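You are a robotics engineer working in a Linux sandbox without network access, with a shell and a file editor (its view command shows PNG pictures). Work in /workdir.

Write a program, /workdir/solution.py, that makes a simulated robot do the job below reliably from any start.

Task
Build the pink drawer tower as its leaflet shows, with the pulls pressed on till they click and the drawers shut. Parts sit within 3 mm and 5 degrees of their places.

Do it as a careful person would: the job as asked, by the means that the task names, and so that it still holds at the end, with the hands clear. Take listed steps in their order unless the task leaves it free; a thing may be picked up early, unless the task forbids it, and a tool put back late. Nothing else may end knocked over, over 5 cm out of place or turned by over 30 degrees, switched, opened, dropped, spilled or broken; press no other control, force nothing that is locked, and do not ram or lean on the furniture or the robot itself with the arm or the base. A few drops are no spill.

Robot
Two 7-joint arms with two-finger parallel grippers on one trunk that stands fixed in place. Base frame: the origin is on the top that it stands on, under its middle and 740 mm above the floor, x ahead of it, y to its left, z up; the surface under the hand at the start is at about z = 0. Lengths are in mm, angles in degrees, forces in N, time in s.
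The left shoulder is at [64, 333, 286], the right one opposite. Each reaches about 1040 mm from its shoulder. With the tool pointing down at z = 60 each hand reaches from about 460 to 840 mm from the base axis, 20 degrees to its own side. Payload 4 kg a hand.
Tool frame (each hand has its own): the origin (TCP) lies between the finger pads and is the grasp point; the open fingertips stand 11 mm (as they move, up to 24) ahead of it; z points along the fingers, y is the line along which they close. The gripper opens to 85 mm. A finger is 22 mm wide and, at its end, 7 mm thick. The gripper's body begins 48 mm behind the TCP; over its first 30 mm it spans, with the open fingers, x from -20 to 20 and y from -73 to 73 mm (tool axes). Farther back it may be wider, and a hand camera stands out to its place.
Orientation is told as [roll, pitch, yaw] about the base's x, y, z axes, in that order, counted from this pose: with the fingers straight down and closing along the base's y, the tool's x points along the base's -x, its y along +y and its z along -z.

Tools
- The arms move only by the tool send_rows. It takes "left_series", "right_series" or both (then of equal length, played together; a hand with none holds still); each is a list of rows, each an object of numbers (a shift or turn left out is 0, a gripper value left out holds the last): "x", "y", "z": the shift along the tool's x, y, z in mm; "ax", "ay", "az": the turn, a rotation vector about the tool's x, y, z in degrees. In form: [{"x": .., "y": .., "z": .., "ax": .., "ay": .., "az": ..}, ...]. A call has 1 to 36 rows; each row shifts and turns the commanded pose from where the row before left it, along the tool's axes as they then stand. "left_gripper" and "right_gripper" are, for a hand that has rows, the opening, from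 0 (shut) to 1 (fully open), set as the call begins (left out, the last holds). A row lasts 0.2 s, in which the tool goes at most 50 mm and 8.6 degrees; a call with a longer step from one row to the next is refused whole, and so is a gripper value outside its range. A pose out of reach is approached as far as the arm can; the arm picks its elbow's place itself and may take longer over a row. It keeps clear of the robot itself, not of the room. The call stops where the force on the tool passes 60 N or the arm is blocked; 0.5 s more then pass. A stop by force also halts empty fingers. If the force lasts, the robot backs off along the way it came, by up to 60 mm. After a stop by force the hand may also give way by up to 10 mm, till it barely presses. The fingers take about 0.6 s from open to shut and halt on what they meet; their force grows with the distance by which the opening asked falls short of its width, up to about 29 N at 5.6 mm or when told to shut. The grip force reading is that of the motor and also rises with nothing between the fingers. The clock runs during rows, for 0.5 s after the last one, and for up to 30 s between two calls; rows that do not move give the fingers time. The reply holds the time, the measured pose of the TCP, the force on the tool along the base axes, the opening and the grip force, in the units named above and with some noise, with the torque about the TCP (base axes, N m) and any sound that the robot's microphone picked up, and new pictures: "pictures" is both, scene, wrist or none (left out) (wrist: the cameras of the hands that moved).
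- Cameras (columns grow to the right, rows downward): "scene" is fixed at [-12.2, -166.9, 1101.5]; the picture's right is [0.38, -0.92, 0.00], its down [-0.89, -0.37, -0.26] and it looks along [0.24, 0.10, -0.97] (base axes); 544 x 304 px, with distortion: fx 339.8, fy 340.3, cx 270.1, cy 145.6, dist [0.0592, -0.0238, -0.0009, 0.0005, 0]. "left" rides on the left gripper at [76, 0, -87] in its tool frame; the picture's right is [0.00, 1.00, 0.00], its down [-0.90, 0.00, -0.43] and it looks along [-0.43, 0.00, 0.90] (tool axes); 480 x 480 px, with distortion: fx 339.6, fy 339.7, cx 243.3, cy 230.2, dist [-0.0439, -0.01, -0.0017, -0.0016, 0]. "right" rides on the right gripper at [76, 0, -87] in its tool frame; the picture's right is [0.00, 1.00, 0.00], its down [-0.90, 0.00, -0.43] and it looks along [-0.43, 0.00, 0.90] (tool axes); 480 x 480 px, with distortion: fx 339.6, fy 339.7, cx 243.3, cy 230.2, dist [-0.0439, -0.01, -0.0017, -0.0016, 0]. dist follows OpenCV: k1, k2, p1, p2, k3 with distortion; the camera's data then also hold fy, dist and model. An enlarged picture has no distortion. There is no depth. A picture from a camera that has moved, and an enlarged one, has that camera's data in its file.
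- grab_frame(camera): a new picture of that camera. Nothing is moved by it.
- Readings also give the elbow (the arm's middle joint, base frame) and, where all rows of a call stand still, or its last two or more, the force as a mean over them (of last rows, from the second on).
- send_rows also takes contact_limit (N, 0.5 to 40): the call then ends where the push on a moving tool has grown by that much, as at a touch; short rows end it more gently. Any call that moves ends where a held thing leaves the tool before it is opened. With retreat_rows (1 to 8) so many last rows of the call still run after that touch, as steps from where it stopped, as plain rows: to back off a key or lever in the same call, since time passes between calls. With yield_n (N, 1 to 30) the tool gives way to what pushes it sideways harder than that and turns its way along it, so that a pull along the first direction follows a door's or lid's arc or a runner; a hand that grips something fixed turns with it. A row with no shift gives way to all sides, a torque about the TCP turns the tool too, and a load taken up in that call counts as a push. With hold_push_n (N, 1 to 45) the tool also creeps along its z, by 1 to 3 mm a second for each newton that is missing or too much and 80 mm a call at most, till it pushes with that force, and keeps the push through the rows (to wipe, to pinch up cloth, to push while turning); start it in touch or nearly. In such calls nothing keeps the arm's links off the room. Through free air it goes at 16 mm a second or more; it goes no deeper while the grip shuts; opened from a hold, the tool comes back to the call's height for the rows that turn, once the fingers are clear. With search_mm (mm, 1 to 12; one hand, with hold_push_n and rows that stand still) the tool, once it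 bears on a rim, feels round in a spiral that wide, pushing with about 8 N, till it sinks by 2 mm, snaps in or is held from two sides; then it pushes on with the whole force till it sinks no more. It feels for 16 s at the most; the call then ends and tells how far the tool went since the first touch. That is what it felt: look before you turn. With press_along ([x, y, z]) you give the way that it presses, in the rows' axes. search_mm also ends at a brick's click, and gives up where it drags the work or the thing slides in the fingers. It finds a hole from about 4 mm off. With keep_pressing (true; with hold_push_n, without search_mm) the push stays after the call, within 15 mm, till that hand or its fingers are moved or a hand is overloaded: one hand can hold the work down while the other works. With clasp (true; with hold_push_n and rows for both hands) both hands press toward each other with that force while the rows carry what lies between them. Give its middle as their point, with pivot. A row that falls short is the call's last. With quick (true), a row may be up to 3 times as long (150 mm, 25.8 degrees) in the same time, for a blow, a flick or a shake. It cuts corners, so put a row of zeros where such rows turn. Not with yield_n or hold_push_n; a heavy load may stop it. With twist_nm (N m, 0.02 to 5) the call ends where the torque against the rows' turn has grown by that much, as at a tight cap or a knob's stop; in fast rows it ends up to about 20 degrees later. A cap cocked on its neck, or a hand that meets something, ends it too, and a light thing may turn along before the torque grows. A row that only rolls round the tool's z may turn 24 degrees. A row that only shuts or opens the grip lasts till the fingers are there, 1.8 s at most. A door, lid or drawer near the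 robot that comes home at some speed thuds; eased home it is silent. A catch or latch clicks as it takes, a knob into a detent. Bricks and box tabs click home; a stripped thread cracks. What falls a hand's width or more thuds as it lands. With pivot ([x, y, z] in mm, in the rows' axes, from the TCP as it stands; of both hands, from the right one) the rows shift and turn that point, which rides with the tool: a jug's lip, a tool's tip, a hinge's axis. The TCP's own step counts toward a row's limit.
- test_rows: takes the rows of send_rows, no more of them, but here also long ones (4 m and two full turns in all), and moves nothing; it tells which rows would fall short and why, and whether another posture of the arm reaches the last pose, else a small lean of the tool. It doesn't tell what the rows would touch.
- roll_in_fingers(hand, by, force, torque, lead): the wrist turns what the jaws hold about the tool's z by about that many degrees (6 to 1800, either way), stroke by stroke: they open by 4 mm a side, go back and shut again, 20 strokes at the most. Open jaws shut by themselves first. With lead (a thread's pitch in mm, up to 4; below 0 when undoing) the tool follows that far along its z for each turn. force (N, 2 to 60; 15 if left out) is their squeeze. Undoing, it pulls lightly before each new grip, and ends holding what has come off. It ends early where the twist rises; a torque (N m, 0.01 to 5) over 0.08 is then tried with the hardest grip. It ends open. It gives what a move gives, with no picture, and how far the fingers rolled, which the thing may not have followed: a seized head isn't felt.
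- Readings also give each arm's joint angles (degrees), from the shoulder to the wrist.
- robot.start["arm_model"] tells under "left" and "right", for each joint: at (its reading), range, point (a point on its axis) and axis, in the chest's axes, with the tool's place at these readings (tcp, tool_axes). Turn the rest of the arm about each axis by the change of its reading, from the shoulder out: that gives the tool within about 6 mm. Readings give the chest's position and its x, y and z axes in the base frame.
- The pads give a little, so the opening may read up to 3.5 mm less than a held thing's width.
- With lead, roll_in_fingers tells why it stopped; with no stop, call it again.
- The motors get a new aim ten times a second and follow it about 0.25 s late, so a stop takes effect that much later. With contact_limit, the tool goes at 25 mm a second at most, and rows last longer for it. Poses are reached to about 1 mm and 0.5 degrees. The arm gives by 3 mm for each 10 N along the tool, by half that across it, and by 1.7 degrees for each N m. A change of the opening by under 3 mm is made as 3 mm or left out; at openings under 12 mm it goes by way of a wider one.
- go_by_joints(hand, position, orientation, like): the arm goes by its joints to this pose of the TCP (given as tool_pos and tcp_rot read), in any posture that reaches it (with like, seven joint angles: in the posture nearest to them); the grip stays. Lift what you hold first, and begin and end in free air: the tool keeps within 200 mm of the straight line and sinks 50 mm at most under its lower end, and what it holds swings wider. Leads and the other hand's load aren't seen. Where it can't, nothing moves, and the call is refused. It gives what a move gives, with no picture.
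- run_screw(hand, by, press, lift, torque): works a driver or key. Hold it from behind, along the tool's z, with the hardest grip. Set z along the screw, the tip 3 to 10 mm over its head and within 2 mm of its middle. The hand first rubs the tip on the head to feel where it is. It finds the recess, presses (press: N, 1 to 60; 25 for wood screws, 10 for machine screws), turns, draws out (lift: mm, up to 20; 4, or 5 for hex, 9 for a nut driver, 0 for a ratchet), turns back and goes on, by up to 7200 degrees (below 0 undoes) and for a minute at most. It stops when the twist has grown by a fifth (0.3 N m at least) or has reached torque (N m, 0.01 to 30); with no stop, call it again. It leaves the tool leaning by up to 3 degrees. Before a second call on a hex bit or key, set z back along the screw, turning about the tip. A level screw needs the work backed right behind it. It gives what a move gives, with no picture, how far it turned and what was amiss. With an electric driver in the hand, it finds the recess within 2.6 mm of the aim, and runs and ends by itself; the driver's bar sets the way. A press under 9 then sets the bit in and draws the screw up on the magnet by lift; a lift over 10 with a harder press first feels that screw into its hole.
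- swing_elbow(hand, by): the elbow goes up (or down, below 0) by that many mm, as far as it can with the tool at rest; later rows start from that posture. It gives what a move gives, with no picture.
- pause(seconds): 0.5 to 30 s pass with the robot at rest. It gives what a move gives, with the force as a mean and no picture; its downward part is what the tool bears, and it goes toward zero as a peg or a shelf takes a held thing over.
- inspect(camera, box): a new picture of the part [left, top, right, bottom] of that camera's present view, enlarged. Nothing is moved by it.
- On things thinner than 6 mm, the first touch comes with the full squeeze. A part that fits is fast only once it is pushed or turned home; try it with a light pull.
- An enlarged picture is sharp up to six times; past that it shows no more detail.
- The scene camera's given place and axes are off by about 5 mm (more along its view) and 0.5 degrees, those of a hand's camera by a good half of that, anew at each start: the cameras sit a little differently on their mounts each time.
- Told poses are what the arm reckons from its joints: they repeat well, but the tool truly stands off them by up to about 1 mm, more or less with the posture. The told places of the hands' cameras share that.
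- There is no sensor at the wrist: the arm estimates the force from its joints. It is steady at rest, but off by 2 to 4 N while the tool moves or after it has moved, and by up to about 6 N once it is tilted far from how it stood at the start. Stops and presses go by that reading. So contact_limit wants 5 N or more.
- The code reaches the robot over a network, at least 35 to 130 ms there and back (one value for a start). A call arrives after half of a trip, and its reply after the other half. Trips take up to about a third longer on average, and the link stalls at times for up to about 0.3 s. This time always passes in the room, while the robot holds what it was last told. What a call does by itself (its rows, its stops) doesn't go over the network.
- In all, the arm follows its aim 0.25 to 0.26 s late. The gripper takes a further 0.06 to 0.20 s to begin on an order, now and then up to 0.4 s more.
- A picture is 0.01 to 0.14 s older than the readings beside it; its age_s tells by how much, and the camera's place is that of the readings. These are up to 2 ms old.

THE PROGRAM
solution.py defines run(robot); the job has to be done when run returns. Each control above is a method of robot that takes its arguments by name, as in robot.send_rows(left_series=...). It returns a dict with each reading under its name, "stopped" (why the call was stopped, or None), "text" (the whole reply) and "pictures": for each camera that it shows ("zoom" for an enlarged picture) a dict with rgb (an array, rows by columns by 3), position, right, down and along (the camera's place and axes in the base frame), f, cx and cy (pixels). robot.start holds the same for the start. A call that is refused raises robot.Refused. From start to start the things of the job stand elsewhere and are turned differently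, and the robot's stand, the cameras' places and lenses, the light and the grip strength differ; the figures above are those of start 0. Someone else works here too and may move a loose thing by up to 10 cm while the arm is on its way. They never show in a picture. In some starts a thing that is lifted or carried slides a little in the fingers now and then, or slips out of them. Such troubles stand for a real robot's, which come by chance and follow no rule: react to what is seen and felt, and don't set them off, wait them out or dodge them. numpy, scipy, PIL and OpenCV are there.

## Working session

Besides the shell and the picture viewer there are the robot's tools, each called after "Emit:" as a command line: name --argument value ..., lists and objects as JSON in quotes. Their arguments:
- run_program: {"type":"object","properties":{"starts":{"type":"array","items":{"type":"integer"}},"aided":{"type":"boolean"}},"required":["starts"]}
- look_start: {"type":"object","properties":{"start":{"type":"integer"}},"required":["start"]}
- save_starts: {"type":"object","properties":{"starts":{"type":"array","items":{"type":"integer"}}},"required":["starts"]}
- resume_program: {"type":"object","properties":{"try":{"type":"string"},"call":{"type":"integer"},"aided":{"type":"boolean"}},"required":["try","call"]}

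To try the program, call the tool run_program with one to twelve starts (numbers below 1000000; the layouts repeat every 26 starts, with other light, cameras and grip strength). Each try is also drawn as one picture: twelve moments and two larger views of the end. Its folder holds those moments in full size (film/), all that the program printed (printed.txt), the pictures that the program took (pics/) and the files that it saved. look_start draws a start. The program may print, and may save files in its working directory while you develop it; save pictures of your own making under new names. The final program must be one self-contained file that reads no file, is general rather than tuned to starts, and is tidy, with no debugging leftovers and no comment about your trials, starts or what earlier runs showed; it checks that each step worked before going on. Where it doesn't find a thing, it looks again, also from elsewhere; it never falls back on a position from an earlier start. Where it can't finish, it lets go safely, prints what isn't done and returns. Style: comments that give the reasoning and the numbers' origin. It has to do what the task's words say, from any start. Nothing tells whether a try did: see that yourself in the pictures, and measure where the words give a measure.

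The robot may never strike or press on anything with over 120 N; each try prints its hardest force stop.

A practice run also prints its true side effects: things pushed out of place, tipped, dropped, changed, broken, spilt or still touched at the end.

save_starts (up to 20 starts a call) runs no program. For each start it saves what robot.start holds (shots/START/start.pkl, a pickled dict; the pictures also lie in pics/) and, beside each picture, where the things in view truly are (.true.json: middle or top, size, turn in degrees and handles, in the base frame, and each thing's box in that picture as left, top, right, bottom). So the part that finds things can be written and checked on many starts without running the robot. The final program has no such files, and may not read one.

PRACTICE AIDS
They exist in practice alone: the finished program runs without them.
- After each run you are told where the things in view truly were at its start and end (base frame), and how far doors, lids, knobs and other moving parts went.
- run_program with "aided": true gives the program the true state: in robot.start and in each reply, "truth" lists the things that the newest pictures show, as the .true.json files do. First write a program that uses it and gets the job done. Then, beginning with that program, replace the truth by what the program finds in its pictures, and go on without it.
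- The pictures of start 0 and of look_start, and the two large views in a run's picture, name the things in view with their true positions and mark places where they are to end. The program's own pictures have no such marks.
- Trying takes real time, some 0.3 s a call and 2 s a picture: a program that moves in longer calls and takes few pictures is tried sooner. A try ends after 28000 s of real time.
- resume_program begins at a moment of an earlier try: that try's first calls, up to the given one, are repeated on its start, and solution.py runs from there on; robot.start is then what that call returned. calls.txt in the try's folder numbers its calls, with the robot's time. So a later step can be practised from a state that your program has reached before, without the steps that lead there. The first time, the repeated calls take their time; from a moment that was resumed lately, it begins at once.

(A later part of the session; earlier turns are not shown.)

```bash
cd /workdir && cat src/66_track.py
```

```text
# ------------------------------------------------------------------ close looks

# The share of a part's edges that a close look finds: over SURE if it is there, and over CLEAR only if it also lies as supposed.
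SURE, CLEAR = 0.4, 0.58


class Watch:
    """Measures parts from near by, and finds again those that have gone."""

    def __init__(self, scout):
        self.scout, self.pilot, self.world, self.rig = scout, scout.pilot, scout.world, scout.rig

    def lookout(self, arm, tool, parts, least, spot):
        """Takes the hand, turned as `tool`, to a place near that pose and at least so much higher,
        from which the parts' edges best tell where the `spot` is."""
        terrain, pose, others = self.world.terrain(tool[:3, 3], 500, 2.0), parts[0].pose, self.world.solids(parts)
        away = unit((tool[:3, :3] @ [-1, 0, -0.3]) * [1, 1, 0])
        back = unit(Z - tool[:3, 2])
        offsets = np.array([a * away + b * np.cross(Z, away) + c * back / back[2]
                            for a in (-35, 0, 35, 70, 105) for b in (-80, -40, 0, 40, 80) for c in least + np.array([0, 40, 85])])
        poses = np.array([shift(*offset) @ tool for offset in offsets])
        views = np.array([arm.foresee(at) for at in poses])
        fit = (terrain.headroom(poses, arm.points, 6) > arm.air - 3) & (self.world.reach(arm, poses)[1] > 3)
        fit &= [view.within(view.project(spot + 20 * np.r_[np.eye(3)[:2], -np.eye(3)[:2]])).all() for view in views]
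        doubts = []
        for offset, view in zip(offsets[fit], views[fit]):
            o = Outline(members_of(parts, pose), pose, view, others)
            J = o.gradient(pose, flat(*spot))
            # An edge that is far from the spot tells less: the part may lean, and the camera's errors grow across its view.
            trust = 0.5 * o.firmness / (1 + (norm(apply(pose, o.points) - spot) / 50) ** 2)
            H = J.T * trust @ J + np.diag(1 / np.square([5, 5, 2, 0.5, 0.5, 5]))
            # A degree of turn counts as a millimetre, and the arm errs by about 1 mm in 500 on its way from there.
            doubts.append(np.diag(np.linalg.inv(H)) @ [1, 1, 0.3, 0, 0, 1] + (norm(offset) / 500) ** 2)
        for k in np.argsort(doubts)[:3]:
            log('    lookout', np.round(offsets[fit][k]), round(doubts[k] ** 0.5, 2))  # dev
            with contextlib.suppress(NoWay):
                return self.pilot.go(arm, poses[fit][k], tool)
        self.pilot.go(arm, self.pilot.above(arm, tool, least + 30), tool)

    def refit(self, part, pictures, loose=False):
        """The best fit of close pictures to a part that lies as it did, or nearly so if it is `loose`."""
        others = self.world.solids([part])
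        angle = 24 if part.kind == 'pull' else 6
        fits = [fit_resting(p, pictures, others, 8, angle, (4, 15) if loose else (0.6, 0.2), 2) for p in turnings(part)]
        fit = max(fits, key=merit)
        log_fit('see_' + part.kind, fit)  # dev
        log('    merits', [round(merit(f)) for f in fits], 'moved', np.round(six_of(inv(part.pose) @ fit.pose), 1))  # dev
        return fit

    def study(self, part, arms=None):
        """Two close looks from different sides, which tell how a part lies even if it leans on something or has fallen over.
        Returns whether it is there."""
        pictures, poses, arms = [], [], arms or self.rig.free_arms
        while len(poses) < 2:
            arm = self.pilot.view(arms, part.middle, 150 + part.shape.radius, unlike=poses, slant=18)
            if arm is None:
                break
            arms = [arm]
            poses.append(arm.pose)
            pictures.append(look_at(arm, around(part)))
        return bool(pictures) and self.make_out(part, pictures)

    def make_out(self, part, pictures):
        if part.kind == 'pull' and len(pictures) == 2:  # only so small a part is enlarged so much that the views disagree
            pictures = [picture.halved() for picture in pictures]
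            reconcile(pictures, part.shape.colour, part.middle, part.shape.radius + 12)
        fit = self.refit(part, pictures, loose=True)
        if part.lost or fit.match < CLEAR:
            odd = fit_any(self.world, part, pictures, 15, [fit.pose])
            log_fit('any_' + part.kind, odd)  # dev
            log('    NOTE any', round(fit.merit), round(odd.merit), np.round(odd.pose[2], 2), round(odd.old, 2))  # dev
            fit = odd if part.lost or odd.merit > 1.2 * fit.merit and odd.match > fit.match else fit
        self.last = fit  # dev
        if fit.match > SURE:
            part.pose = fit.pose
            part.pose = settled(part, self.world.floor(part))
        return fit.match > SURE

    def examine(self, part, arm, tool):
        """A look at a part on the way to taking it."""
        self.lookout(arm, tool, [part], 70, part.middle)
        fit = self.refit(part, [look_at(arm, around(part))])
        if fit.match > (SURE + CLEAR) / 2:
            part.pose = fit.pose
        elif not self.study(part, [arm]):
            part.lost = True
            raise Setback(f'a {part.kind} is not where it was')

    def recount(self, pictures):
        """Checks the loose parts that the pictures should show, for whatever moved one part may have moved more.
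        Those that are missed are looked for in the same pictures, lying as such parts usually do."""
        world, missed = self.world, []
        for part in [p for p in world.loose if p.kind in KIT and len(best_views(pictures, p, 2)) == 2]:
            fit = fit_resting(part, best_views(pictures, part, 2), world.solids([part]))
            if fit.seen > 2 * part.shape.radius and fit.match < 0.3:
                log('    NOTE recount', part.kind, round(fit.match, 2))  # dev
                part.lost = True
                missed.append(part)
            elif fit.match > SURE and norm((fit.pose - part.pose)[:3, 3]) > 3:
                log('    NOTE nudged', part.kind, round(fit.match, 2), np.round(six_of(inv(part.pose) @ fit.pose), 1))  # dev
                part.pose = fit.pose
        for found in search({p.kind for p in missed}, pictures, [p for p in world.known() if p.kind in KIT]):
            part = min((p for p in missed if p.lost and p.kind == found.kind), key=lambda p: norm(p.middle - found.middle), default=None)
            if part and found.match > 0.5:
                log('  refound', part.kind, np.round(six_of(part.pose)), '->', np.round(six_of(found.pose)))  # dev
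                part.pose, part.lost = found.pose, False
        self.scout.add_holders(pictures)

    def refind(self, part):
        """Looks for a part that isn't where it was: near by first, then all over the table. Returns whether it was found."""
        world, pictures, centre = self.world, [], np.r_[part.middle[:2], 0]
        last, refuted = Part(part.kind, shift(*centre[:2]) @ as_it_lies(part)), []
        nodes = sorted(self.scout.nodes, key=lambda n: norm(n - centre))
        for spots in ([centre, centre], nodes[:4], nodes[4:12], nodes[12:]):
            poses = []
            for spot in filter(world.relief.near_table, spots):
                arm = self.pilot.view(self.rig.free_arms, spot, 380, unlike=poses[-1:], slant=10)
                if arm:
                    poses.append(arm.pose)
                    pictures.append(arm.snap())
            if not poses:
                continue
            self.recount(pictures)
            leads = search([part.kind], pictures, [p for p in world.known() if p.kind in KIT], rests=ALL_RESTS)
            views = best_views(pictures[-len(poses):], last, 2)
            if views:  # it may lean on something, or lie on the tower
                fit = fit_any(world, last, views, 100, [lead.pose for lead in leads])
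                log('    NOTE stray', round(fit.match, 2), round(fit.old, 2), np.round(six_of(fit.pose)))  # dev
                leads = [Part(part.kind, fit.pose)] * int(fit.match > 0.33) + leads
            for lead in leads:
                if not any(map(lead.overlaps, refuted)):
                    part.pose = lead.pose
                    if self.study(part):
                        part.lost = False
                        self.scout.add_holders(pictures)
                        return True
                    refuted.append(lead)
            refuted = refuted[1:]  # the likeliest lead gets another chance
        part.pose = last.pose
        return False

    def in_hand(self, arm, least=0.0):
        """Measures how the held part sits; a change of less than `least` mm and degrees is taken for the picture's error.
        The pads leave it free only to slide between them and to turn about their line."""
        part, prior, others = arm.held, arm.pose @ arm.grasp, self.world.solids()
        picture = look_at(arm, apply(prior, corners(part.shape.bounds[None] + [[-10], [10]])[0]))
        picture.blinds = arm.blinds(arm.pose, load=False)
        pads = arm.pose @ shift(z=tip_ahead(arm.width) - 8)

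        def trial(by, spread, spans, count):
            start = shift(*pads[:3, :3] @ by) @ prior
            return best_fit(part.members, start, [picture], spread, others, shift(*pads[:3, :3] @ by) @ pads, spans, count)

        fit = trial([0, 0, 0], (3, 1, 3, 1, 5, 1), {0: (1, 1), 1: (1.5, 0.75), 2: (1, 1)}, 2)
        y = np.clip(apply(inv(pads) @ fit.pose @ inv(prior), pads[:3, 3])[1], -1.5, 1.5)
        # Things behind the part have edges too, so the less likely a slide, the better it has to fit. Most go straight down.
        for gain, by, spread, spans in (
                (0.02, [0, y, 8], (2, 0.6, 10, 1, 3, 1), {0: (3, 1), 2: (11, 1), 4: (4, 2)}),
                (0.05, [0, y, 0], (4, 0.6, 4, 1, 6, 1), {0: (8, 1), 2: (8, 1), 4: (12, 2)}),
                (0.10, [0, y, 0], (9, 0.6, 9, 1, 15, 1), {0: (24, 1.5), 2: (18, 1.5), 4: (28, 3)})):
            if gain < 0.1 or fit.match < SURE:
                slid = trial(by, spread, spans, 4)
                fit = slid if slid.match > fit.match + gain else fit
        change = six_of(inv(pads) @ fit.pose @ inv(prior) @ pads)
        log_fit('hand_' + part.kind, fit)  # dev
        log('    slid', np.round(change, 2))  # dev
        if fit.match > 0.25 and abs(change).max() > least:
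            arm.grasp = inv(arm.pose) @ fit.pose

    def frame(self):
        """The tower's uppermost pink parts. All have a little play, so those lower down tell less about the next seat."""
        return [p for p in self.world.tower if p.shape.colour == 'pink'][-3:]

    def locate(self, pictures):
        """Measures where the tower stands now; it is light and slides at any touch."""
        base, frame = self.world.tower[0], self.frame()
        level = flat(*base.pose[:2, 3], 0, yaw_of(base.pose))
        fit = best_fit(members_of(frame, base.pose), level, pictures, (8, 8, 1, 0.25, 0.25, 8), self.world.solids(frame),
                       level @ shift(z=frame[-1].middle[2]), {0: (9, 1.5), 1: (9, 1.5), 5: (6, 1)})
        log_fit('tower', fit)  # dev
        log('    tower moved', np.round(six_of(inv(base.pose @ shift(z=frame[-1].middle[2])) @ fit.pose @ shift(z=frame[-1].middle[2])), 2))  # dev
        if fit.seen < 80:
            return
        base.lost = fit.match < 0.33
        if base.lost:
            raise Setback('the tower is not where it was')
        self.world.move(base, fit.pose)

    def refind_tower(self):
        """Looks for the tower up to 12 cm and 45 degrees from where it stood."""
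        world, base, frame = self.world, self.world.tower[0], self.frame()
        spot = frame[-1].middle
        arm = self.pilot.view(self.rig.free_arms, spot, 330)
        if arm is None:
            raise Setback('the tower is out of sight')
        members, pictures = members_of(frame, base.pose), [arm.snap()]
        loose = [p for p in world.loose if p.shape.colour == 'pink']
        fits = [best_fit(members, base.pose @ turn(Z, yaw), pictures, (150, 150, 1, 0.25, 0.25, 30), (), shift(*spot),
                         {0: (120, 4), 1: (120, 4), 5: (5, 5)}, 3) for yaw in range(-45, 46, 15)]
        fit = max((f for f in fits if not any(map(Part('base', f.pose).overlaps, loose))), key=merit, default=None)
        if fit is None or fit.match < SURE:
            raise Setback('the tower is nowhere to be seen')
        log_fit('tower', fit)  # dev
        log('    NOTE tower refound', np.round(six_of(inv(base.pose) @ fit.pose), 1))  # dev
        world.move(base, fit.pose)
        base.lost = False

    def measure_drawer(self, drawer, pictures):
        """A drawer may be drawn out, and has a millimetre of play to either side."""
        base = self.world.tower[0]
        riders = [p for p in self.world.riders(drawer) if p in self.world.tower]
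        centred = base.pose @ shift(*apply(inv(base.pose), drawer.pose[:3, 3]) * [0, 1, 1])
        fit = best_fit(members_of(riders, drawer.pose), centred, pictures, (0.5, 5, 0.2, 0.1, 0.1, 0.4), self.world.solids(riders),
                       centred, {1: (10, 1)})
        log_fit('host', fit)  # dev
        log('    drawer at', np.round(six_of(inv(base.pose) @ fit.pose), 2))  # dev
        if fit.match > 0.25:
            self.world.move(drawer, fit.pose)

    def sight(self, arm, seat):
        """Measures the held part and its seat from one place, so that the arm's and the camera's errors cancel."""
        host, spot = seat.host, seat.goal[:3, 3] + seat.entry * Z
        self.lookout(arm, seat.goal @ inv(arm.grasp), [host] if host.kind == 'drawer' else self.frame(), seat.entry + 25, spot)
        self.in_hand(arm)
        pictures = [look_at(arm, np.vstack([around(p) for p in self.frame()]))]
        self.locate(pictures)
        if host.kind == 'drawer':
            self.measure_drawer(host, pictures + [look_at(arm, seat.goal[:3, 3] + corners(np.array([[[-25, -25, 0], [25, 25, 20]]]))[0])])

    def sits(self, arm, part, seat):
        """Whether a picture shows the part in its seat. A plate hides the walls that it would be measured against,
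        but its pegs leave it no play: if it lies level and low enough, it tells where the tower is."""
        plate, wide = part.kind in ('shelf', 'top'), [arm.snap()]
        if not plate:
            self.locate(wide)
        if seat.host.kind == 'drawer':
            self.measure_drawer(seat.host, wide)
        close = [look_at(arm, around(part))] if part.shape.radius < 20 else wide
        reach = 8 if plate else 3
        along = 0.3 if part.kind == 'divider' else reach  # a divider's ends are hidden, and the drawer's sides leave it no play
        fit = best_fit(part.members, seat.goal, close, (along, reach, 2, 2, 2, 3), self.world.solids([part]), seat.goal,
                       {0: (along, 1), 1: (reach, 1)}, 2)
        miss = seat.miss(fit.pose)
        log_fit('check_' + part.kind, fit)  # dev
        log('    CHECK', part.kind, np.round(miss, 2))  # dev
        if fit.match < SURE or norm(miss[:3] * [3 / reach, 3 / reach, 1]) > 2.8 or norm(miss[3:]) > 4:
            return False
        if part.kind == 'pull':  # the pull of the storey below has much the same outline, but leaves the white lug bare
            lug = apply(seat.goal, [(x, -3.5, 0.5) for x in range(-7, 8)])
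            uv = close[0].project(lug[~hidden(lug, close[0].pose[:3, 3], self.world.solids([part]))])
            if len(uv) and sample(close[0].colour('white') - close[0].colour('teal'), uv).mean() > 0:
                return False
        shifted = seat.goal @ flat(*miss[:2], 0, miss[5])
        if plate:
            self.world.move(seat.host, shifted @ inv(seat.place))
        part.pose = shifted if part.kind == 'drawer' else seat.goal
        return True

    def check(self, arm, part, seat):
        """Looks whether a part sits in its seat; a doubt gets more looks from other sides."""
        world, poses = self.world, []
        part.pose, part.seat = seat.goal, seat
        with contextlib.suppress(NoWay):
            self.lookout(arm, arm.aim, [part] + [seat.host] * (seat.host.kind == 'drawer'), 25, part.middle)
        while arm:
            with contextlib.suppress(Setback):
                if self.sits(arm, part, seat):
                    return
            poses.append(arm.pose)
            arm = len(poses) < 3 and self.pilot.view(self.rig.free_arms, part.middle, 220, unlike=poses)
        part.seat, world.tower = None, [p for p in world.tower if p is not part]
        part.lost = not self.study(part)
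        raise Setback(f'the {part.kind} does not sit right')

    def audit(self, arm):
        """Nothing holds the uppermost walls down, so a knock may have taken one off."""
        for wall in [p for p in self.frame() if p.kind == 'wall' and self.world.floor(p) < p.top - 12]:
            self.check(arm, wall, wall.seat)

    def face(self, drawer):
        """Measures a drawer from the front, for the parts above hide it."""
        base = self.world.tower[0]
        arm = self.pilot.view(self.rig.arms, apply(drawer.pose, [0, -60, 20]), 220, tool_at(yaw_of(base.pose) + 90, -22))
        if arm:
            picture = arm.snap()
            self.locate([picture])
            self.measure_drawer(drawer, [picture])
```

```bash
cd /workdir && cat src/60_travel.py src/65_survey.py
```

```text
# ------------------------------------------------------------------ getting about


class Pilot:
    """Moves the arms through free air."""

    def __init__(self, world):
        self.world, self.rig, self.parked = world, world.rig, set()

    def unfold(self):
        """Draws each hand up and back along its own arm, where the way must be free, and sets its elbow upright."""
        for arm in self.rig.arms:
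            bearing, radius, z = arm.chain.polar(arm.aim)
            arm.slide(25 * Z)
            arm.line(arm.chain.at_polar(arm.aim, bearing, min(radius, 330), 400))
        for arm in self.rig.arms:
            goal = arm.aim @ turn(Z, -arm.chain.handed * arm.chain.solve([arm.aim])[0][0, 6])
            self.take_posture(arm, goal, arm.chain.solve([goal])[0][0])
            self.parked.add(arm)

    def take_posture(self, arm, pose, q):
        angles = Rotation.from_matrix((pose @ DOWN)[:3, :3]).as_euler('xyz', degrees=True)
        with contextlib.suppress(self.rig.robot.Refused):
            self.rig.call('go_by_joints', hand=arm.name, position=pose[:3, 3].tolist(), orientation=angles.tolist(), like=q.tolist())
        arm.aim = arm.pose

    def route(self, arm, goal, terrain):
        """The lowest way to the goal that keeps well over everything: up, round the shoulder and down, if need be with the hand upright.
        A long way also keeps 70 mm over the table, for someone may have moved a part into it."""
        chain, start, points = arm.chain, arm.aim, arm.points
        snug = min(2, *terrain.headroom([start, goal], points, 4)) - 1

        def clear(poses, margin, air):
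            q, room = self.world.reach(arm, poses)
            return room.min() > min(1, room[0] - 1) and np.all(abs(np.diff(q[:, 6])) < 60) and terrain.headroom(poses, points, margin).min() >= air

        straight = [start] + between(start, goal, 12, 5)
        if norm(rotvec(inv(start) @ goal)) < 25 and len(straight) < 16 and clear(straight, 8, arm.air - 7):
            return between(start, goal, 25, 7)
        polars = chain.polar(start), chain.polar(goal)
        upright = [flat(*pose[:3, 3], yaw_of(pose @ DOWN)) @ DOWN for pose in (start, goal)]
        for margin, ends, (rise, draw) in itertools.product((24, 12, 4), ((start, goal), upright), self.DETOURS):
            least = [pose[2, 3] + max(0, 70 - apply(pose, points)[:, 2].min()) for pose in ends]
            a, b = (chain.at_polar(pose, bearing, radius + np.clip(380 - radius, -draw, draw), max(z, min(least) + rise))
                    for pose, (bearing, radius, _), z in zip(ends, polars, least))
            if terrain.headroom([a, b], points, margin).min() < arm.air or self.world.reach(arm, [a, b])[1].min() < 1:
                continue
            across = chain.swing(a, b, arm.joints[6])
            # Slanting legs begin with a lift, to come out from between the neighbours.
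            up, down = (between(p, shift(z=min(40, (top - p)[2, 3])) @ p, 25, 7) for p, top in ((start, a), (goal, b)))
            up, down = up + between(up[-1], a, 25, 7), down + between(down[-1], b, 25, 7)
            if clear([a] + across, margin, arm.air) and clear([start] + up, 4, snug) and clear([goal] + down, 4, snug):
                return up + across + down[::-1] + [goal]
        return None

    DETOURS = sorted(itertools.product((0, 30, 70, 120, 180, 250, 330, 420), (0, 70, 160, 300)), key=lambda d: d[0] + 0.6 * d[1])

    @staticmethod
    def gap(spines, others):
        """The air between two arms."""
        return spatial.cKDTree(others.reshape(-1, 3)).query(spines.reshape(-1, 3))[0].min() - 110

    def make_way(self, arm, poses):
        """Parks the other arm high, near its own shoulder and as far as may be from these poses of `arm`."""
        other = self.rig.other(arm)
        spines = arm.chain.spine(arm.chain.solve(poses)[0])
        air = self.gap(spines, other.chain.spine(other.joints))
        if other in self.parked and air > 50:
            return
        terrain, side = self.world.terrain(), np.sign(other.chain.shoulder[1])
        spots = np.array([other.chain.at_polar(tool_at(side * bearing + 180 + roll, 0), side * bearing, radius, 420)
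                          for bearing in range(-50, 110, 10) for radius in (290, 380) for roll in (-90, 0, 90)])
        q, room = self.world.reach(other, spots)
        worth = np.array([min(self.gap(spines, spine), 220) for spine in other.chain.spine(q)]) - 0.1 * abs(q - other.joints).max(1)
        fit = (room > 10) & (terrain.headroom(spots, other.points, 24) > 30)
        for k in [k for k in np.argsort(-worth) if fit[k] and worth[k] > -10][:12]:
            path = self.route(other, spots[k], terrain)
            if path and self.gap(other.chain.spine(other.chain.solve(path)[0]), arm.chain.spine(arm.joints)) > 0:
                self.follow(other, path)
                self.parked.add(other)
                return
        if air < 10:
            raise NoWay('the other arm has nowhere to go')

    def safe_run(self, arm, postures, poses):
        """For each posture: through how many of the poses the elbow stays high and off the walls, and the joints off their ends."""
        q = arm.chain.track(postures, poses).reshape(-1, 7)
        least = min(14, self.world.elbow_room(arm, arm.joints)[0] - 2)
        sideways = abs(np.sin(np.radians(q[:, 1])) * np.sin(np.radians(q[:, 2])))
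        safe = (self.world.elbow_room(arm, q) > least) & (arm.chain.slack(q) > 1) & (sideways < 0.3)
        return np.cumprod(safe.reshape(-1, len(poses)), axis=1).sum(1)

    def follow(self, arm, path, beyond=()):
        """Goes along a path, and on the way sets the elbow anew before it drifts too far.
        The last posture also serves for the poses `beyond`."""
        poses, fresh = path + list(beyond), False
        while poses:
            run = self.safe_run(arm, arm.joints, poses)[0]
            if run < min(len(poses), 6) and not fresh:
                postures = arm.chain.postures(arm.aim)
                postures = postures[self.world.elbow_room(arm, postures) > 14]
                runs, fresh = self.safe_run(arm, postures, poses) if len(postures) else [0], True
                if max(runs) > run:
                    self.take_posture(arm, arm.aim, postures[np.argmax(runs)])
                continue
            ahead = len(poses) - len(beyond)
            if ahead == 0 and (run == len(poses) or fresh):
                break
            if run == 0:
                raise NoWay(f'the {arm.name} elbow has no room')
            leg = poses[:min(ahead, run if run == len(poses) else max(1, run - 2))]
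            stopped = arm.send(leg) or not arm.arrived and arm.send([arm.aim] * 4)
            if stopped:
                raise Setback(f'the {arm.name} arm was stopped: {stopped}')
            if not arm.arrived:
                arm.aim = arm.pose
                raise NoWay(f'the {arm.name} arm fell short')
            poses, fresh = poses[len(leg):], False

    def go(self, arm, goal, then=None):
        """Takes the arm to a pose in free air, from which it may go straight on to the pose `then`."""
        path = self.route(arm, goal, self.world.terrain())
        if path is None:
            raise NoWay(f'no way for the {arm.name} arm')
        beyond = [] if then is None else between(goal, then, norm((then - goal)[:3, 3]) / 2.5 + 1, 180)
        self.make_way(arm, [arm.aim] + path + beyond)
        self.parked.discard(arm)
        self.follow(arm, path, beyond)

    def above(self, arm, pose, least=25.0):
        """The pose raised till the hand and its load are in free air."""
        terrain = self.world.terrain(pose[:3, 3], 360, 2.0)
        rises = [max(least, arm.air + 1 - terrain.headroom(pose, arm.points, margin)[0]) for margin in (12, 6, 2)]
        return shift(z=next((r for r in rises if r < 140), 70)) @ pose

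    def view(self, arms, target, distance, turned=None, unlike=(), slant=0.0):
        """Takes a hand camera to where it sees the target clear of the fingers, from about `distance` and `slant` degrees
        off the vertical. The hand is turned as `turned` if that can be, and otherwise than the poses `unlike`."""
        terrain, choices = self.world.terrain(), []
        for arm in arms:
            tools = [tool_at(heading, pitch) for heading in range(0, 360, 20) for pitch in (-20, -8, 2, 14, 32, 50)]
            bonus = [0] * len(tools) + [3] * (turned is not None)
            tools = np.array(tools + [turned] * (turned is not None))
            sight = tools[:, :3, :3] @ arm.camera[:3, :3] @ unit([0, -0.2, 1])
            cost = 2.5 * (np.arccos(np.clip(-sight[:, 2], -1, 1)) - np.radians(slant)) ** 2 + (lean_of(tools) / 60) ** 2 - bonus
            for pose in unlike:
                cost += np.maximum(tools[:, :3, 0] @ pose[:3, 0] + 0.4, 0) ** 2
            for stretch in (1, 1.25, 1.55, 0.85):
                poses = tools.copy()
                poses[:, :3, 3] = target - stretch * distance * sight - tools[:, :3, :3] @ arm.camera[:3, 3]
                q, room = self.world.reach(arm, poses)
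                total = cost + 3 * abs(np.log(stretch)) + abs(q - arm.joints).max(1) / 500 + np.maximum(1 - room / 25, 0)
                total += 0.4 * (terrain.headroom(poses, arm.points, 24) < 20) + 0.3 * (arm in self.parked)
                fit = (room > 6) & (sight[:, 2] < -0.7) & (terrain.headroom(poses, arm.points, 12) > arm.air)
                choices += [(c, arm, pose) for c, pose in zip(total[fit], poses[fit])]
        for _, arm, pose in sorted(choices, key=lambda c: c[0])[:8]:
            with contextlib.suppress(NoWay):
                self.go(arm, pose)
                return arm
        return None


# ------------------------------------------------------------------ the first look round


def look_at(arm, points):
    """A picture of these points, enlarged if they fill only part of the view."""
    view = arm.foresee(arm.pose)
    uv = view.project(points)
    least = max(40, 40 * view.f[0] / norm(points.mean(0) - view.pose[:3, 3]))  # over 6 pixels to the mm, bevels blur the edges
    middle, half = (uv.min(0) + uv.max(0)) / 2, max(np.ptp(uv, axis=0).max() / 2 + 10, least)
    if half > 170:
        return arm.snap()
    middle = np.clip(middle, half, arm.sample.size - half - 1)
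    return arm.snap(np.r_[middle - half, middle + half])


def around(part, margin=12.0):
    return apply(part.pose, corners((part.shape.bounds + np.outer([-1, 1], [margin, margin, 0]))[None])[0])


class Scout:
    """Finds the parts and keeps track of them."""

    PITCH, HEIGHT = 170.0, 420.0  # pictures from this height and this far apart show each spot steeply about three times

    def __init__(self, pilot):
        self.pilot, self.world, self.rig = pilot, pilot.world, pilot.rig
        self.nodes = np.array([(x, y, 0) for x in 140 + self.PITCH * np.arange(4) for y in self.PITCH * np.arange(-5, 6)])

    def tour(self, nodes):
        """Pictures of these spots, each arm taking those on its side."""
        pictures = []
        for arm in sorted(self.rig.arms, key=lambda a: a in self.pilot.parked):
            mine = [n for n in nodes if (n[1] > 0) == (arm.chain.shoulder[1] > 0)]
            while mine:
                node = mine.pop(int(np.argmin([norm(n - arm.aim[:3, 3]) for n in mine])))
                if self.world.relief.near_table(node):
                    looker = self.pilot.view([arm], node, self.HEIGHT) or self.pilot.view([self.rig.other(arm)], node, self.HEIGHT)
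                    if looker:
                        pictures.append(looker.snap())
                        self.world.relief.carve(pictures[-1], self.world.parts)
        return pictures

    def missing(self):
        return [kind for kind in KIT if sum(p.kind == kind for p in self.world.parts) < KIT[kind]]

    def survey(self):
        """Looks round the hands' first places, then round each part found, and farther out while any is missing."""
        world, start = self.world, self.rig.robot.start
        hints, reach, todo = np.array([arm.pose[:3, 3] * [1, 1, 0] for arm in self.rig.arms]), 260, self.nodes
        overviews = [Picture(start['pictures']['scene'])]
        self.pilot.unfold()
        overviews.append(Picture(self.rig.robot.grab_frame(camera='scene')['pictures']['scene']))
        pictures = [arm.snap() for arm in self.rig.arms]
        for picture in overviews + pictures:
            world.relief.carve(picture, [], 2)
        calibrated = False
        while reach < 700:
            near = norm(todo[:, None] - hints).min(1) < reach
            fresh, todo = self.tour(todo[near]), todo[~near]
            pictures += fresh
            if fresh and not calibrated:
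                calibrated = self.calibrate_both(pictures)
            if fresh and calibrated:
                # A part that was first seen at the edge of a picture is measured again from the better views.
                world.parts = [p for p in world.parts if confirm(p, pictures, 6.0) and p.match > 0.5]
                world.parts += search(self.missing(), pictures, world.parts)
                log('found', collections.Counter(p.kind for p in world.parts))  # dev
            if not fresh and not self.missing():
                break
            hints = np.array([p.middle * [1, 1, 0] for p in world.parts] or hints)
            reach = 150 if fresh else reach + self.PITCH
        for part in world.parts:
            part.pose = fit_resting(part, best_views(pictures, part, 3), world.solids([part])).pose
        world.relief = Relief(self.rig)
        for picture in overviews:
            world.relief.carve(picture, [], 5)
        self.add_holders(pictures)
        for picture in pictures:
            world.relief.carve(picture, [p for p in world.parts if p.kind != 'rack'])
        for part in world.parts:
            world.relief.clear_under(part)
        log_world(world)  # dev

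    def add_holders(self, pictures):
        """Notes the wooden rack under each wall that stands in one, and the board round the dividers."""
        world = self.world
        walls, dividers = ([p for p in world.loose if p.kind == kind and np.allclose(p.pose[2], RESTS[kind][0][2], atol=0.7)]
                           for kind in ('wall', 'divider'))
        racks = [Part('rack', flat(*p.pose[:2, 3], 0, yaw_of(p.pose))) for p in walls]
        world.parts += [rack for rack in racks if not any(norm(rack.middle - p.middle) < 4 for p in world.parts if p.kind == 'rack')]
        boards = [p.solid for p in world.parts if p.kind == 'board']
        if any(all(box_distance(apply(inv(pose), d.pose[None, :3, 3]), boxes) > 0 for pose, boxes in boards) for d in dividers):
            world.parts.append(find_board(dividers, pictures))

    def calibrate_both(self, pictures):
        """Calibrates the hands' cameras on the plates that the pictures show; till then two views may differ by 12 mm."""
        plates = search(['base', 'shelf', 'top'], pictures, [], doubt=14.0)
        if not (plates and all(self.calibrate(arm, plates) for arm in self.rig.arms)):
            return False
        for picture in pictures:
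            picture.mount = picture.arm.mount
        return True

    def calibrate(self, arm, plates):
        """Finds how the camera really sits on the hand, from views of one plate with the hand turned four ways."""
        for plate in sorted(plates, key=lambda p: abs(arm.chain.polar(p.pose)[1] - 430) + abs(p.pose[0, 3] - 320))[:3]:
            pictures, poses = [], []
            while len(poses) < 4 and self.pilot.view([arm], plate.middle, 230, unlike=poses):
                poses.append(arm.pose)
                pictures.append(look_at(arm, around(plate, 15)))
            trials = [[fit_resting(p, [picture], reach=12, play=(6, 0.5), count=2) for picture in pictures] for p in turnings(plate)[::2]]
            fits = [f for f in max(trials, key=lambda t: sum(map(merit, t))) if f.match > 0.45]
            log('calibrate', arm.name, plate.kind, [round(sum(map(merit, t))) for t in trials], [round(float(f.match), 2) for f in fits])  # dev
            if len(fits) >= 3:
                mount, plate.pose = fit_mount(fits)
                for picture in pictures:
                    picture.mount = mount
                proof = fit_resting(plate, pictures, reach=3, play=(0.3, 0.1))
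                log('  mount', np.round(six_of(mount), 2), 'plate', np.round(six_of(plate.pose), 2), round(proof.match, 2))  # dev
                if proof.match > 0.5:
                    arm.mount = mount
                    return True
        return False
```

```bash
cd /workdir && cat src/50_world.py src/55_grips.py
```

```text
# ------------------------------------------------------------------ what stands where
# The hands come and go from above, so a map of heights tells all that they may meet.


class Relief:
    """How high things that are no parts may stand on each spot: the leaflets, the other kit, the room's walls.
    Wherever a picture saw the table or a part, its line of sight is free; what no line has passed counts as taken."""

    CORNER, CELLS, CELL, UNSEEN = np.array([-200.0, -1100.0]), (240, 440), 5.0, 2000.0
    LEVELS = (300, 245, 200, 165, 135, 110, 90, 72, 56, 42, 30, 20, 11, 0)

    def __init__(self, rig):
        self.heights = np.full(self.CELLS[::-1], self.UNSEEN, np.float32)
        self.measured = self.distances = None
        # The robot hides the table on its own side, where nothing else stands.
        y = [arm.chain.shoulder[1] for arm in rig.arms]
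        self.clear(np.array([[x, side] for x in (-200, 120) for side in (min(y) - 100, max(y) + 100)]), 0)

    def clear(self, outline, height):
        limit = np.full_like(self.heights, self.UNSEEN)
        fill(limit, (outline - self.CORNER) / self.CELL, height)
        self.heights = np.minimum(self.heights, limit)

    def carve(self, picture, parts, doubt=1):
        """`doubt` is by how many pixels the camera's place may be off."""
        def solid(colour):
            return cv2.morphologyEx(np.uint8(picture.colour(colour) > 0.5), cv2.MORPH_CLOSE, disc(1))

        def covers(part, margin):
            mask, box = np.zeros(picture.rgb.shape[:2], np.uint8), part.shape.bounds + np.outer([-1, 1], [margin, margin, 0])
            local = apply(inv(picture.pose) @ part.pose, corners(box[None])[0])
            if local[:, 2].min() > 10:
                fill(mask, picture.pixel(local), 1)
            return mask

        # The height at which each pixel's line of sight ends.
        ends = np.where(cv2.morphologyEx(solid('table'), cv2.MORPH_OPEN, disc(3)), 0, self.UNSEEN).astype(np.float32)
        for part in parts:
            layers = [(cv2.dilate(solid(part.shape.colour), disc(4)) & covers(part, 4), part.top - 2)]
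            if part.kind in ('wall', 'divider'):  # their wooden racks are 12 mm high at most
                layers.append((cv2.dilate(solid('board'), disc(2)) & covers(part, 70 if part.kind == 'divider' else 25), 10))
            for mask, height in layers:
                ends = np.where(mask, np.minimum(ends, height), ends).astype(np.float32)
        ends = cv2.dilate(ends, disc(doubt))
        for level in self.LEVELS:
            uv, weight = picture.ground(level, self.CORNER, self.CELLS, self.CELL)
            free = (weight > 0.005) & (cv2.remap(ends, uv, None, cv2.INTER_NEAREST) <= level)
            self.heights[free] = np.minimum(self.heights[free], level)
        # What is less than 100 mm wide is no wall of the room, and nothing on the table is taller than a leaflet.
        wide = cv2.morphologyEx(np.uint8(self.heights == self.UNSEEN), cv2.MORPH_OPEN, disc(50 / self.CELL))
        self.heights = np.where(wide, self.heights, np.minimum(self.heights, self.LEVELS[0]))

    def from_walls(self, points):
        """How far points are from the room's walls, the leaflets and what has not been seen."""
        if self.measured is not self.heights:
            self.measured = self.heights
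            self.distances = self.CELL * cv2.distanceTransform(np.uint8(self.heights < self.UNSEEN), cv2.DIST_L2, cv2.DIST_MASK_PRECISE)
        return sample(self.distances, (points[..., :2] - self.CORNER) / self.CELL)

    def covers(self, picture):
        """The pixels whose lines of sight may end on something that is no part."""
        uv = np.stack(np.meshgrid(*(np.arange(2, n, 4) for n in picture.size)), -1)
        hit = np.any([sample(self.heights, (picture.on_level(uv, z)[..., :2] - self.CORNER) / self.CELL) > z + 10 for z in (0, 40, 90, 150)], axis=0)
        return cv2.resize(np.uint8(hit), tuple(picture.size), interpolation=cv2.INTER_NEAREST)

    def near_table(self, point):
        """Whether any table has been seen within 60 mm of the point."""
        col, row = np.int32((point[:2] - self.CORNER) / self.CELL)
        return self.heights[row - 12:row + 13, col - 12:col + 13].min() == 0

    def clear_under(self, part):
        box = part.shape.bounds + np.outer([-1, 1], [4, 4, 0])
        self.clear(apply(part.pose, corners(box[None])[0])[:, :2], 0)


class Terrain:
    """The heights of everything in a square, and how far points stand above them."""

    def __init__(self, solids, centre, half, cell, relief=None):
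        self.corner, self.cell, self.maps = np.asarray(centre[:2], float) - half, cell, {}
        self.heights = np.zeros((int(2 * half / cell),) * 2, np.float32)
        boxes = [box for pose, boxes in solids for box in apply(pose, corners(boxes))]
        for box in sorted(boxes, key=lambda b: b[:, 2].max()):
            fill(self.heights, (box[:, :2] - self.corner) / cell, box[:, 2].max())
        if relief:
            to_relief = np.c_[np.eye(2) * cell, self.corner - relief.CORNER] / relief.CELL
            rest = cv2.warpAffine(cv2.morphologyEx(relief.heights, cv2.MORPH_CLOSE, np.ones((2, 2))), to_relief, self.heights.shape,
                                  flags=cv2.INTER_NEAREST | cv2.WARP_INVERSE_MAP, borderValue=relief.UNSEEN)
            self.heights = np.maximum(self.heights, rest)

    def headroom(self, poses, points, margin):
        """For each pose: how far its points stay above all that lies within `margin` of them sideways.
        Below zero, that much of each thing's rim doesn't count."""
        if margin not in self.maps:
            self.maps[margin] = (cv2.dilate if margin >= 0 else cv2.erode)(self.heights, disc(abs(margin) / self.cell))
        poses = np.float32(poses).reshape(-1, 4, 4)
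        x, y, z = np.moveaxis(poses[:, :3, :3] @ np.float32(points.T) + poses[:, :3, 3:], 1, 0)
        col, row = (np.clip(np.int32((v - np.float32(c)) / np.float32(self.cell) + 0.5), 0, len(self.heights) - 1)
                    for v, c in zip((x, y), self.corner))
        return (z - self.maps[margin][row, col]).min(1)


class World:
    """The parts, loose or built in, and all else that the hands must keep off."""

    def __init__(self, rig):
        self.rig, self.relief = rig, Relief(rig)
        self.parts, self.tower = [], []

    @property
    def loose(self):
        held = [arm.held for arm in self.rig.arms]
        return [p for p in self.parts if p not in self.tower and p not in held and not p.lost]

    def riders(self, part):
        """A part with all that is built into it."""
        return [part] + [rider for p in self.parts if p.seat and p.seat.host is part for rider in self.riders(p)]

    def move(self, part, pose):
        motion = pose @ inv(part.pose)
        for rider in self.riders(part):
            rider.pose = tidy(motion @ rider.pose)

    def known(self, skip=()):
        return [p for p in self.loose + self.tower if p not in skip]

    def solids(self, skip=()):
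        return [p.solid for p in self.known(skip)]

    def elbow_room(self, arm, q):
        """The air between the arm and the room's walls; it is 65 mm thick up to the elbow and 50 mm at the wrist."""
        return (self.relief.from_walls(arm.chain.spine(q)[:, 8:32]) - np.interp(np.arange(24), [9, 15], [65, 50])).min(1)

    def reach(self, arm, poses):
        """Joint angles for the poses, and their slack; 2 mm of elbow room beyond the first 10 count as one degree."""
        q, slack = arm.chain.solve(poses)
        return q, np.minimum(slack, (self.elbow_room(arm, q) - 10) / 2)

    def free_spots(self, part):
        """Bare spots of the table on which to lay a part down: roomy, off the tower and within easy reach of both arms."""
        terrain = self.terrain(skip=[part])
        room = terrain.cell * cv2.distanceTransform(np.uint8(terrain.heights < 12), cv2.DIST_L2, 5) - part.shape.radius
        bare = terrain.cell * cv2.distanceTransform(np.uint8(terrain.heights == 0), cv2.DIST_L2, 5) > part.shape.radius
        rows, cols = np.nonzero(bare & (room > 12))
        spots = np.c_[cols, rows] * terrain.cell + terrain.corner
        stretch = [abs(norm(spots - arm.chain.shoulder[:2]) - 470) for arm in self.rig.arms]
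        worth = np.minimum(room[rows, cols], 70) - np.maximum(np.max(stretch, 0) - 150, 0) / 8 - np.min(stretch, 0) / 20
        fit = (spots[:, 0] > 170) & (norm(spots - self.tower[0].pose[:2, 3]) > 120 + part.shape.radius)
        while fit.any():
            best = spots[fit][worth[fit].argmax()]
            yield best
            fit &= norm(spots - best) > 120

    def terrain(self, centre=(400, 0), half=900.0, cell=4.0, skip=()):
        return Terrain(self.solids(skip) + [(np.eye(4), self.rig.trunk)], centre, half, cell, self.relief)

    def floor(self, part):
        """The height of what lies under a part's middle."""
        return float(self.terrain(part.middle, 3.0, 1.0, [part]).heights.max())


# ------------------------------------------------------------------ choosing a grip

# Where a part can be pinched: a frame whose y is the closing line, the half sizes of what lies between the pads,
# and a bonus for holding it near its middle.
PINCHES = dict(
    base=[(flat(0, 54.5, 13), (11, 1.5, 5), 0)],
    wall=[(flat(0, 0, 17, 90), (19, 6, 17), 0)],
    drawer=[(flat(0, -52.6, 22), (11, 1.4, 8), 0), (flat(0, 52.6, 22), (11, 1.4, 8), -0.1), (flat(0, 0, 18, 90), (19, 38, 12), 0)]
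    + [(flat(k * 36.6, y, 22, 90), (11, 1.4, 8), -0.2) for k in (-1, 1) for y in (-18, 18)],
    divider=[(flat(0, 0, 17), (15, 1.5, 8), 0)],
    shelf=[(flat(k * 37.75, 0, 4, 90), (15, 13.25, 4), 0) for k in (-1, 1)]
    + [(flat(0, -46.25, 4), (11, 9.75, 4), -0.2), (flat(0, 44.25, 4), (11, 11.75, 4), -0.3)],
    top=[(flat(0, -4.5, 11), (11, 9.2, 5), 0), (flat(0, 21.2, 11), (11, 34.8, 5), -0.1), (flat(0, -49.2, 11), (15, 6.8, 5), -0.4)],
    pull=[(flat(0, -1, 5.25, 90), (6.5, 13, 5.25), 0), (flat(0, -5, 5.25), (5, 10.5, 5.25), -0.2)],
    cup=[(flat(0, 0, 36, yaw), (2, 21, 12), 0) for yaw in range(0, 180, 30)])

# Poorer pinches for parts that have fallen over: a frame and half sizes as above, and the spots (x, z) in that frame to which
# a corner of the pads may reach. Those that close along a part's length let the hand turn it upright; the others only move it.
MAKESHIFTS = dict(
    wall=[(flat(0, y, 41), (1, 3, 6.5), (-4.5, 4.5), (3, 5, 7, 9)) for y in (-PEG_Y, PEG_Y)]
    + [(shift(z=17) @ turn(X, 90), (6, 17, 19), (-4, 4), (-11, 11))],
    divider=[(flat(0, 0, 12.5, 90), (1.3, 34.5, 12.5), (-0.4, 0.4), (-11, 5, 7, 9, 11)),
             (shift(z=12.5) @ turn(X, 90), (15, 12.5, 1.3), (-11, 11), (-0.4, 0.4))],
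    drawer=[(shift(z=15) @ turn(X, 90), (38, 15, 54), (-24, 24), (-40, 40))],
    cup=[(flat(0, 0, 24, 90), (2, 21, 24), (-14, -8, 8, 14), (-12, -6, 0, 6, 12))])


def opening_for(width):
    """5 mm of air on either side; under 12 mm the fingers would first swing wider."""
    return float(np.clip(width + 10, 14, 85))


@functools.cache
def finger_points(opening):
    boxes = finger_boxes(opening)
    slim = boxes[:, 1, 2] > tip_ahead(opening) - 20
    return np.vstack([skin(boxes[slim], 4), skin(boxes[~slim], 9)])


WRIST_POINTS = skin(WRIST_BOXES, 16)


@dataclasses.dataclass
class Grips:
    """Tool poses in a part's frame, each with the width gripped and a cost that grows as the pads' area shrinks."""
    poses: np.ndarray
    widths: np.ndarray
    costs: np.ndarray

    @staticmethod
    def of(rows):
        return Grips(*map(np.array, zip(*rows)))


def face_points(half_x, half_z):
    return np.stack(np.meshgrid(np.linspace(-half_x, half_x, 21), [0], np.linspace(-half_z, half_z, 21)), -1).reshape(-1, 3)


def proper_grips(kind):
    """The pads lie flat whichever way the tool leans about the closing line."""
    for frame, (half_x, half_y, half_z), bonus in PINCHES[kind]:
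        face, full = face_points(half_x, half_z), min(1, 11 / half_x) * min(1, 9 / half_z)
        offsets = dict(pull=np.arange(-12, 13, 2), cup=[0]).get(kind, [0, 11 - half_x, half_x - 11] if half_x > 11 else [0])
        for lean, side, offset in itertools.product(np.arange(0, 360, 7.5), (0, 180), offsets):
            tool = turn(Y, lean) @ DOWN @ turn(Z, side) @ shift(offset)
            local = apply(inv(tool), face)
            depths = local[abs(local[:, 0]) <= 11, 2]
            for tip in np.arange(min(depths.max(), depths.min() + 20), depths.min() + 3.5, -max(0.8, half_z / 8)):
                share = np.sum(depths <= tip) / len(face) / full
                if share > 0.22:
                    yield frame @ tool @ shift(z=tip - tip_ahead(2 * half_y)), 2 * half_y, 0.01 * abs(offset) - bonus - np.log(min(share, 1))


def makeshift_grips(kind):
    for frame, (half_x, half_y, half_z), xs, zs in MAKESHIFTS.get(kind, []):
        for lean, side, edge, x, z in itertools.product(np.arange(0, 360, 7.5), (0, 180), (-11, 11), xs, zs):
            tip = shift(x, 0, z) @ turn(Y, lean) @ DOWN @ turn(Z, side) @ shift(edge)
            local = apply(inv(tip), face_points(half_x, half_z))
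            area = 4 * half_x * half_z * np.mean((abs(local[:, 0]) <= 11) & (abs(local[:, 2] + 15) <= 15))
            if area > 2.5:
                yield frame @ tip @ shift(z=-tip_ahead(2 * half_y)), 2 * half_y, 3 + 0.5 * np.log(200 / area)


@functools.cache
def grips_of(kind, makeshift=False):
    return Grips.of([*proper_grips(kind), *(makeshift_grips(kind) if makeshift else ())])


def rough_grips(part):
    """Grips across a small part's outline, however it lies; it may turn in them, so they only serve to get it into the open."""
    hull = apply(part.pose, part.shape.hull)
    for yaw, pitch, cant in itertools.product(range(0, 360, 15), (0, -20, 20), (0, -15, 15)):
        tool = shift(*hull.mean(0)) @ tool_at(yaw, pitch) @ turn(X, cant)
        local = apply(inv(tool), hull)
        width, middle = 2.0 * round(np.ptp(local[:, 1]) / 2), (local[:, 1].min() + local[:, 1].max()) / 2
        for offset, tip in itertools.product((0, -5, 5), (6, 4, 2, 0)):
            yield inv(part.pose) @ tool @ shift(offset, middle, tip - tip_ahead(width)), width, 3 + (abs(offset) - tip + width) / 10


def lean_of(tools):
    return np.degrees(np.arccos(np.clip(-tools[..., 2, 2], -1, 1)))


def drawn_back(tools):
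    """The tool poses 25 mm back along the way that fingers come to a part: from above, but parallel to their pads."""
    across, out = tools[..., :3, 1], tools.copy()
    out[..., :3, 3] += 25 * unit(Z - across * across[..., 2:])
    return out


def room_costs(world, part, pose, grips, widths):
    """How well a hand can come to a part at some pose with each grip.
    Infinite where it would come within 1.5 mm of something; less room than 4, 10 or 25 mm costs a little."""
    tools, around = pose @ grips, world.terrain(pose[:3, 3], 330, 1.0, [part])
    cost, back = np.where(lean_of(tools) < 61, (lean_of(tools) / 35) ** 2, np.inf), drawn_back(tools)
    ways = unit((back - tools)[:, :3, 3])
    _, firsts, groups = np.unique(np.c_[widths, np.round(12 * ways)], axis=0, return_index=True, return_inverse=True)
    for group, first in enumerate(firsts):
        shut, apart = finger_points(widths[first]), finger_points(opening_for(widths[first]))
        # The part itself is mapped as the fingers meet it, and raised out of the map's floor.
        level = shift(z=400) @ turn(unit(np.cross(ways[first], Z)), np.degrees(np.arccos(min(1, ways[first, 2])))) @ shift(*-pose[:3, 3])
        itself = Terrain([(level @ pose, part.shape.boxes)], (0, 0), 150, 1.0)
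        tests = [(around, tools, shut[shut[:, 2] > shut[:, 2].max() - 1], 1.5, 0.8, np.inf), (itself, level @ tools, apart, 1.5, 0.8, np.inf),
                 (around, tools, apart, 1.5, 0.8, np.inf), (around, tools, shut, 1.5, 0.8, np.inf), (around, tools, WRIST_POINTS, 8, 6, np.inf),
                 (around, tools, apart, 4, 0.8, 0.4), (around, tools, apart, 10, 0.8, 0.15), (around, tools, WRIST_POINTS, 25, 20, 0.4)]
        if ways[first, 2] < 0.995:
            tests += [(around, back, apart, 1.5, 0.8, np.inf), (around, back, WRIST_POINTS, 8, 6, np.inf)]
        for terrain, poses, points, margin, air, fine in tests:
            open_ones = np.flatnonzero((groups.ravel() == group) & np.isfinite(cost))
            for some in np.array_split(open_ones, len(open_ones) // 300 + 1):
                cost[some] += np.where(terrain.headroom(poses[some], points, margin) < air, fine, 0)
    return cost


def reach_cost(world, arm, tools):
    """Infinite for poses out of the arm's reach, there or 50 mm higher; being near a joint's end costs a little."""
    _, first, back = np.unique(np.round(tools.reshape(-1, 16) / ([0.01, 0.01, 0.01, 12] * 4)), axis=0, return_index=True, return_inverse=True)
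    room = np.minimum(*(world.reach(arm, shift(z=z) @ tools[first])[1] for z in (0, 50)))[back.ravel()]
    return np.where(room > 4, 0.8 * np.maximum(1 - room / 20, 0) ** 2, np.inf)


def grip_costs(world, part, pose, grips, fit=True):
    """For each arm and each grip: the cost of holding the part at this pose. Only the grips that are `fit` are tried."""
    costs = np.full((2, len(grips.poses)), np.inf)
    some = np.flatnonzero(fit & (lean_of(pose @ grips.poses) < 61))
    room = room_costs(world, part, pose, grips.poses[some], grips.widths[some])
    some, room = some[np.isfinite(room)], room[np.isfinite(room)]
    if len(some):
        costs[:, some] = [room + reach_cost(world, arm, pose @ grips.poses[some]) for arm in world.rig.arms]
    return costs


class Seat:
    """Where a part is to go: `place` in the frame of the part `host`, or on the table if that is None.
    It meets its guides `entry` mm above, and belongs to a `step` of the leaflet."""

    def __init__(self, place, host=None, entry=0.0, step=None):
        self.place, self.host, self.entry, self.step = place, host, entry, step

    @property
    def goal(self):
        return self.host.pose @ self.place if self.host else self.place

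    def miss(self, pose):
        """The shift and the turn by which a pose is off."""
        return six_of(inv(self.goal) @ pose)


@dataclasses.dataclass
class Plan:
    """Which arm takes which part by which grip (the tool's pose on the part), and to which seat."""
    arm: Arm
    part: Part
    grip: np.ndarray
    width: float
    seat: Seat
    cost: float


def plan_move(world, part, grips, seats, stops=(), shunned=()):
    """The first move on a part's best way to one of the seats, or None. On the way it may be laid down at up to two
    of the stops and be taken anew. Grips like those of the `shunned` plans cost more."""
    fit = bool(stops) | np.any([lean_of(seat.goal @ grips.poses) < 61 for seat in seats], axis=0)
    here = grip_costs(world, part, part.pose, grips, fit) + grips.costs
    if np.isinf(here).all():
        return None
    for old in (plan for plan in shunned if plan.part is part):
        alike = (np.einsum('nij,ij->n', grips.poses[:, :3, :3], old.grip[:3, :3]) > 2.8) & (grips.widths == old.width)
        here[world.rig.arms.index(old.arm)] += 1.5 * alike
    fit = bool(stops) | np.isfinite(here).any(0)
    # A poor grip counts twice at a seat, where the part has to keep its place in the fingers.
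    ends = ways = [(seat, grip_costs(world, part, seat.goal, grips, fit) + grips.costs * (grips.costs > 2)) for seat in seats]
    halts = [(stop, grip_costs(world, part, stop.goal, grips)) for stop in stops]
    for _ in range(2):
        onward = np.min([costs for _, costs in ways], axis=0) + grips.costs
        ways = ends + [(stop, costs + 2 + (costs + onward).min()) for stop, costs in halts]
    seat, total = min(((seat, here + costs) for seat, costs in ways), key=lambda way: way[1].min())
    side, k = np.unravel_index(total.argmin(), total.shape)
    return Plan(world.rig.arms[side], part, grips.poses[k], grips.widths[k], seat, total.min()) if np.isfinite(total.min()) else None
```

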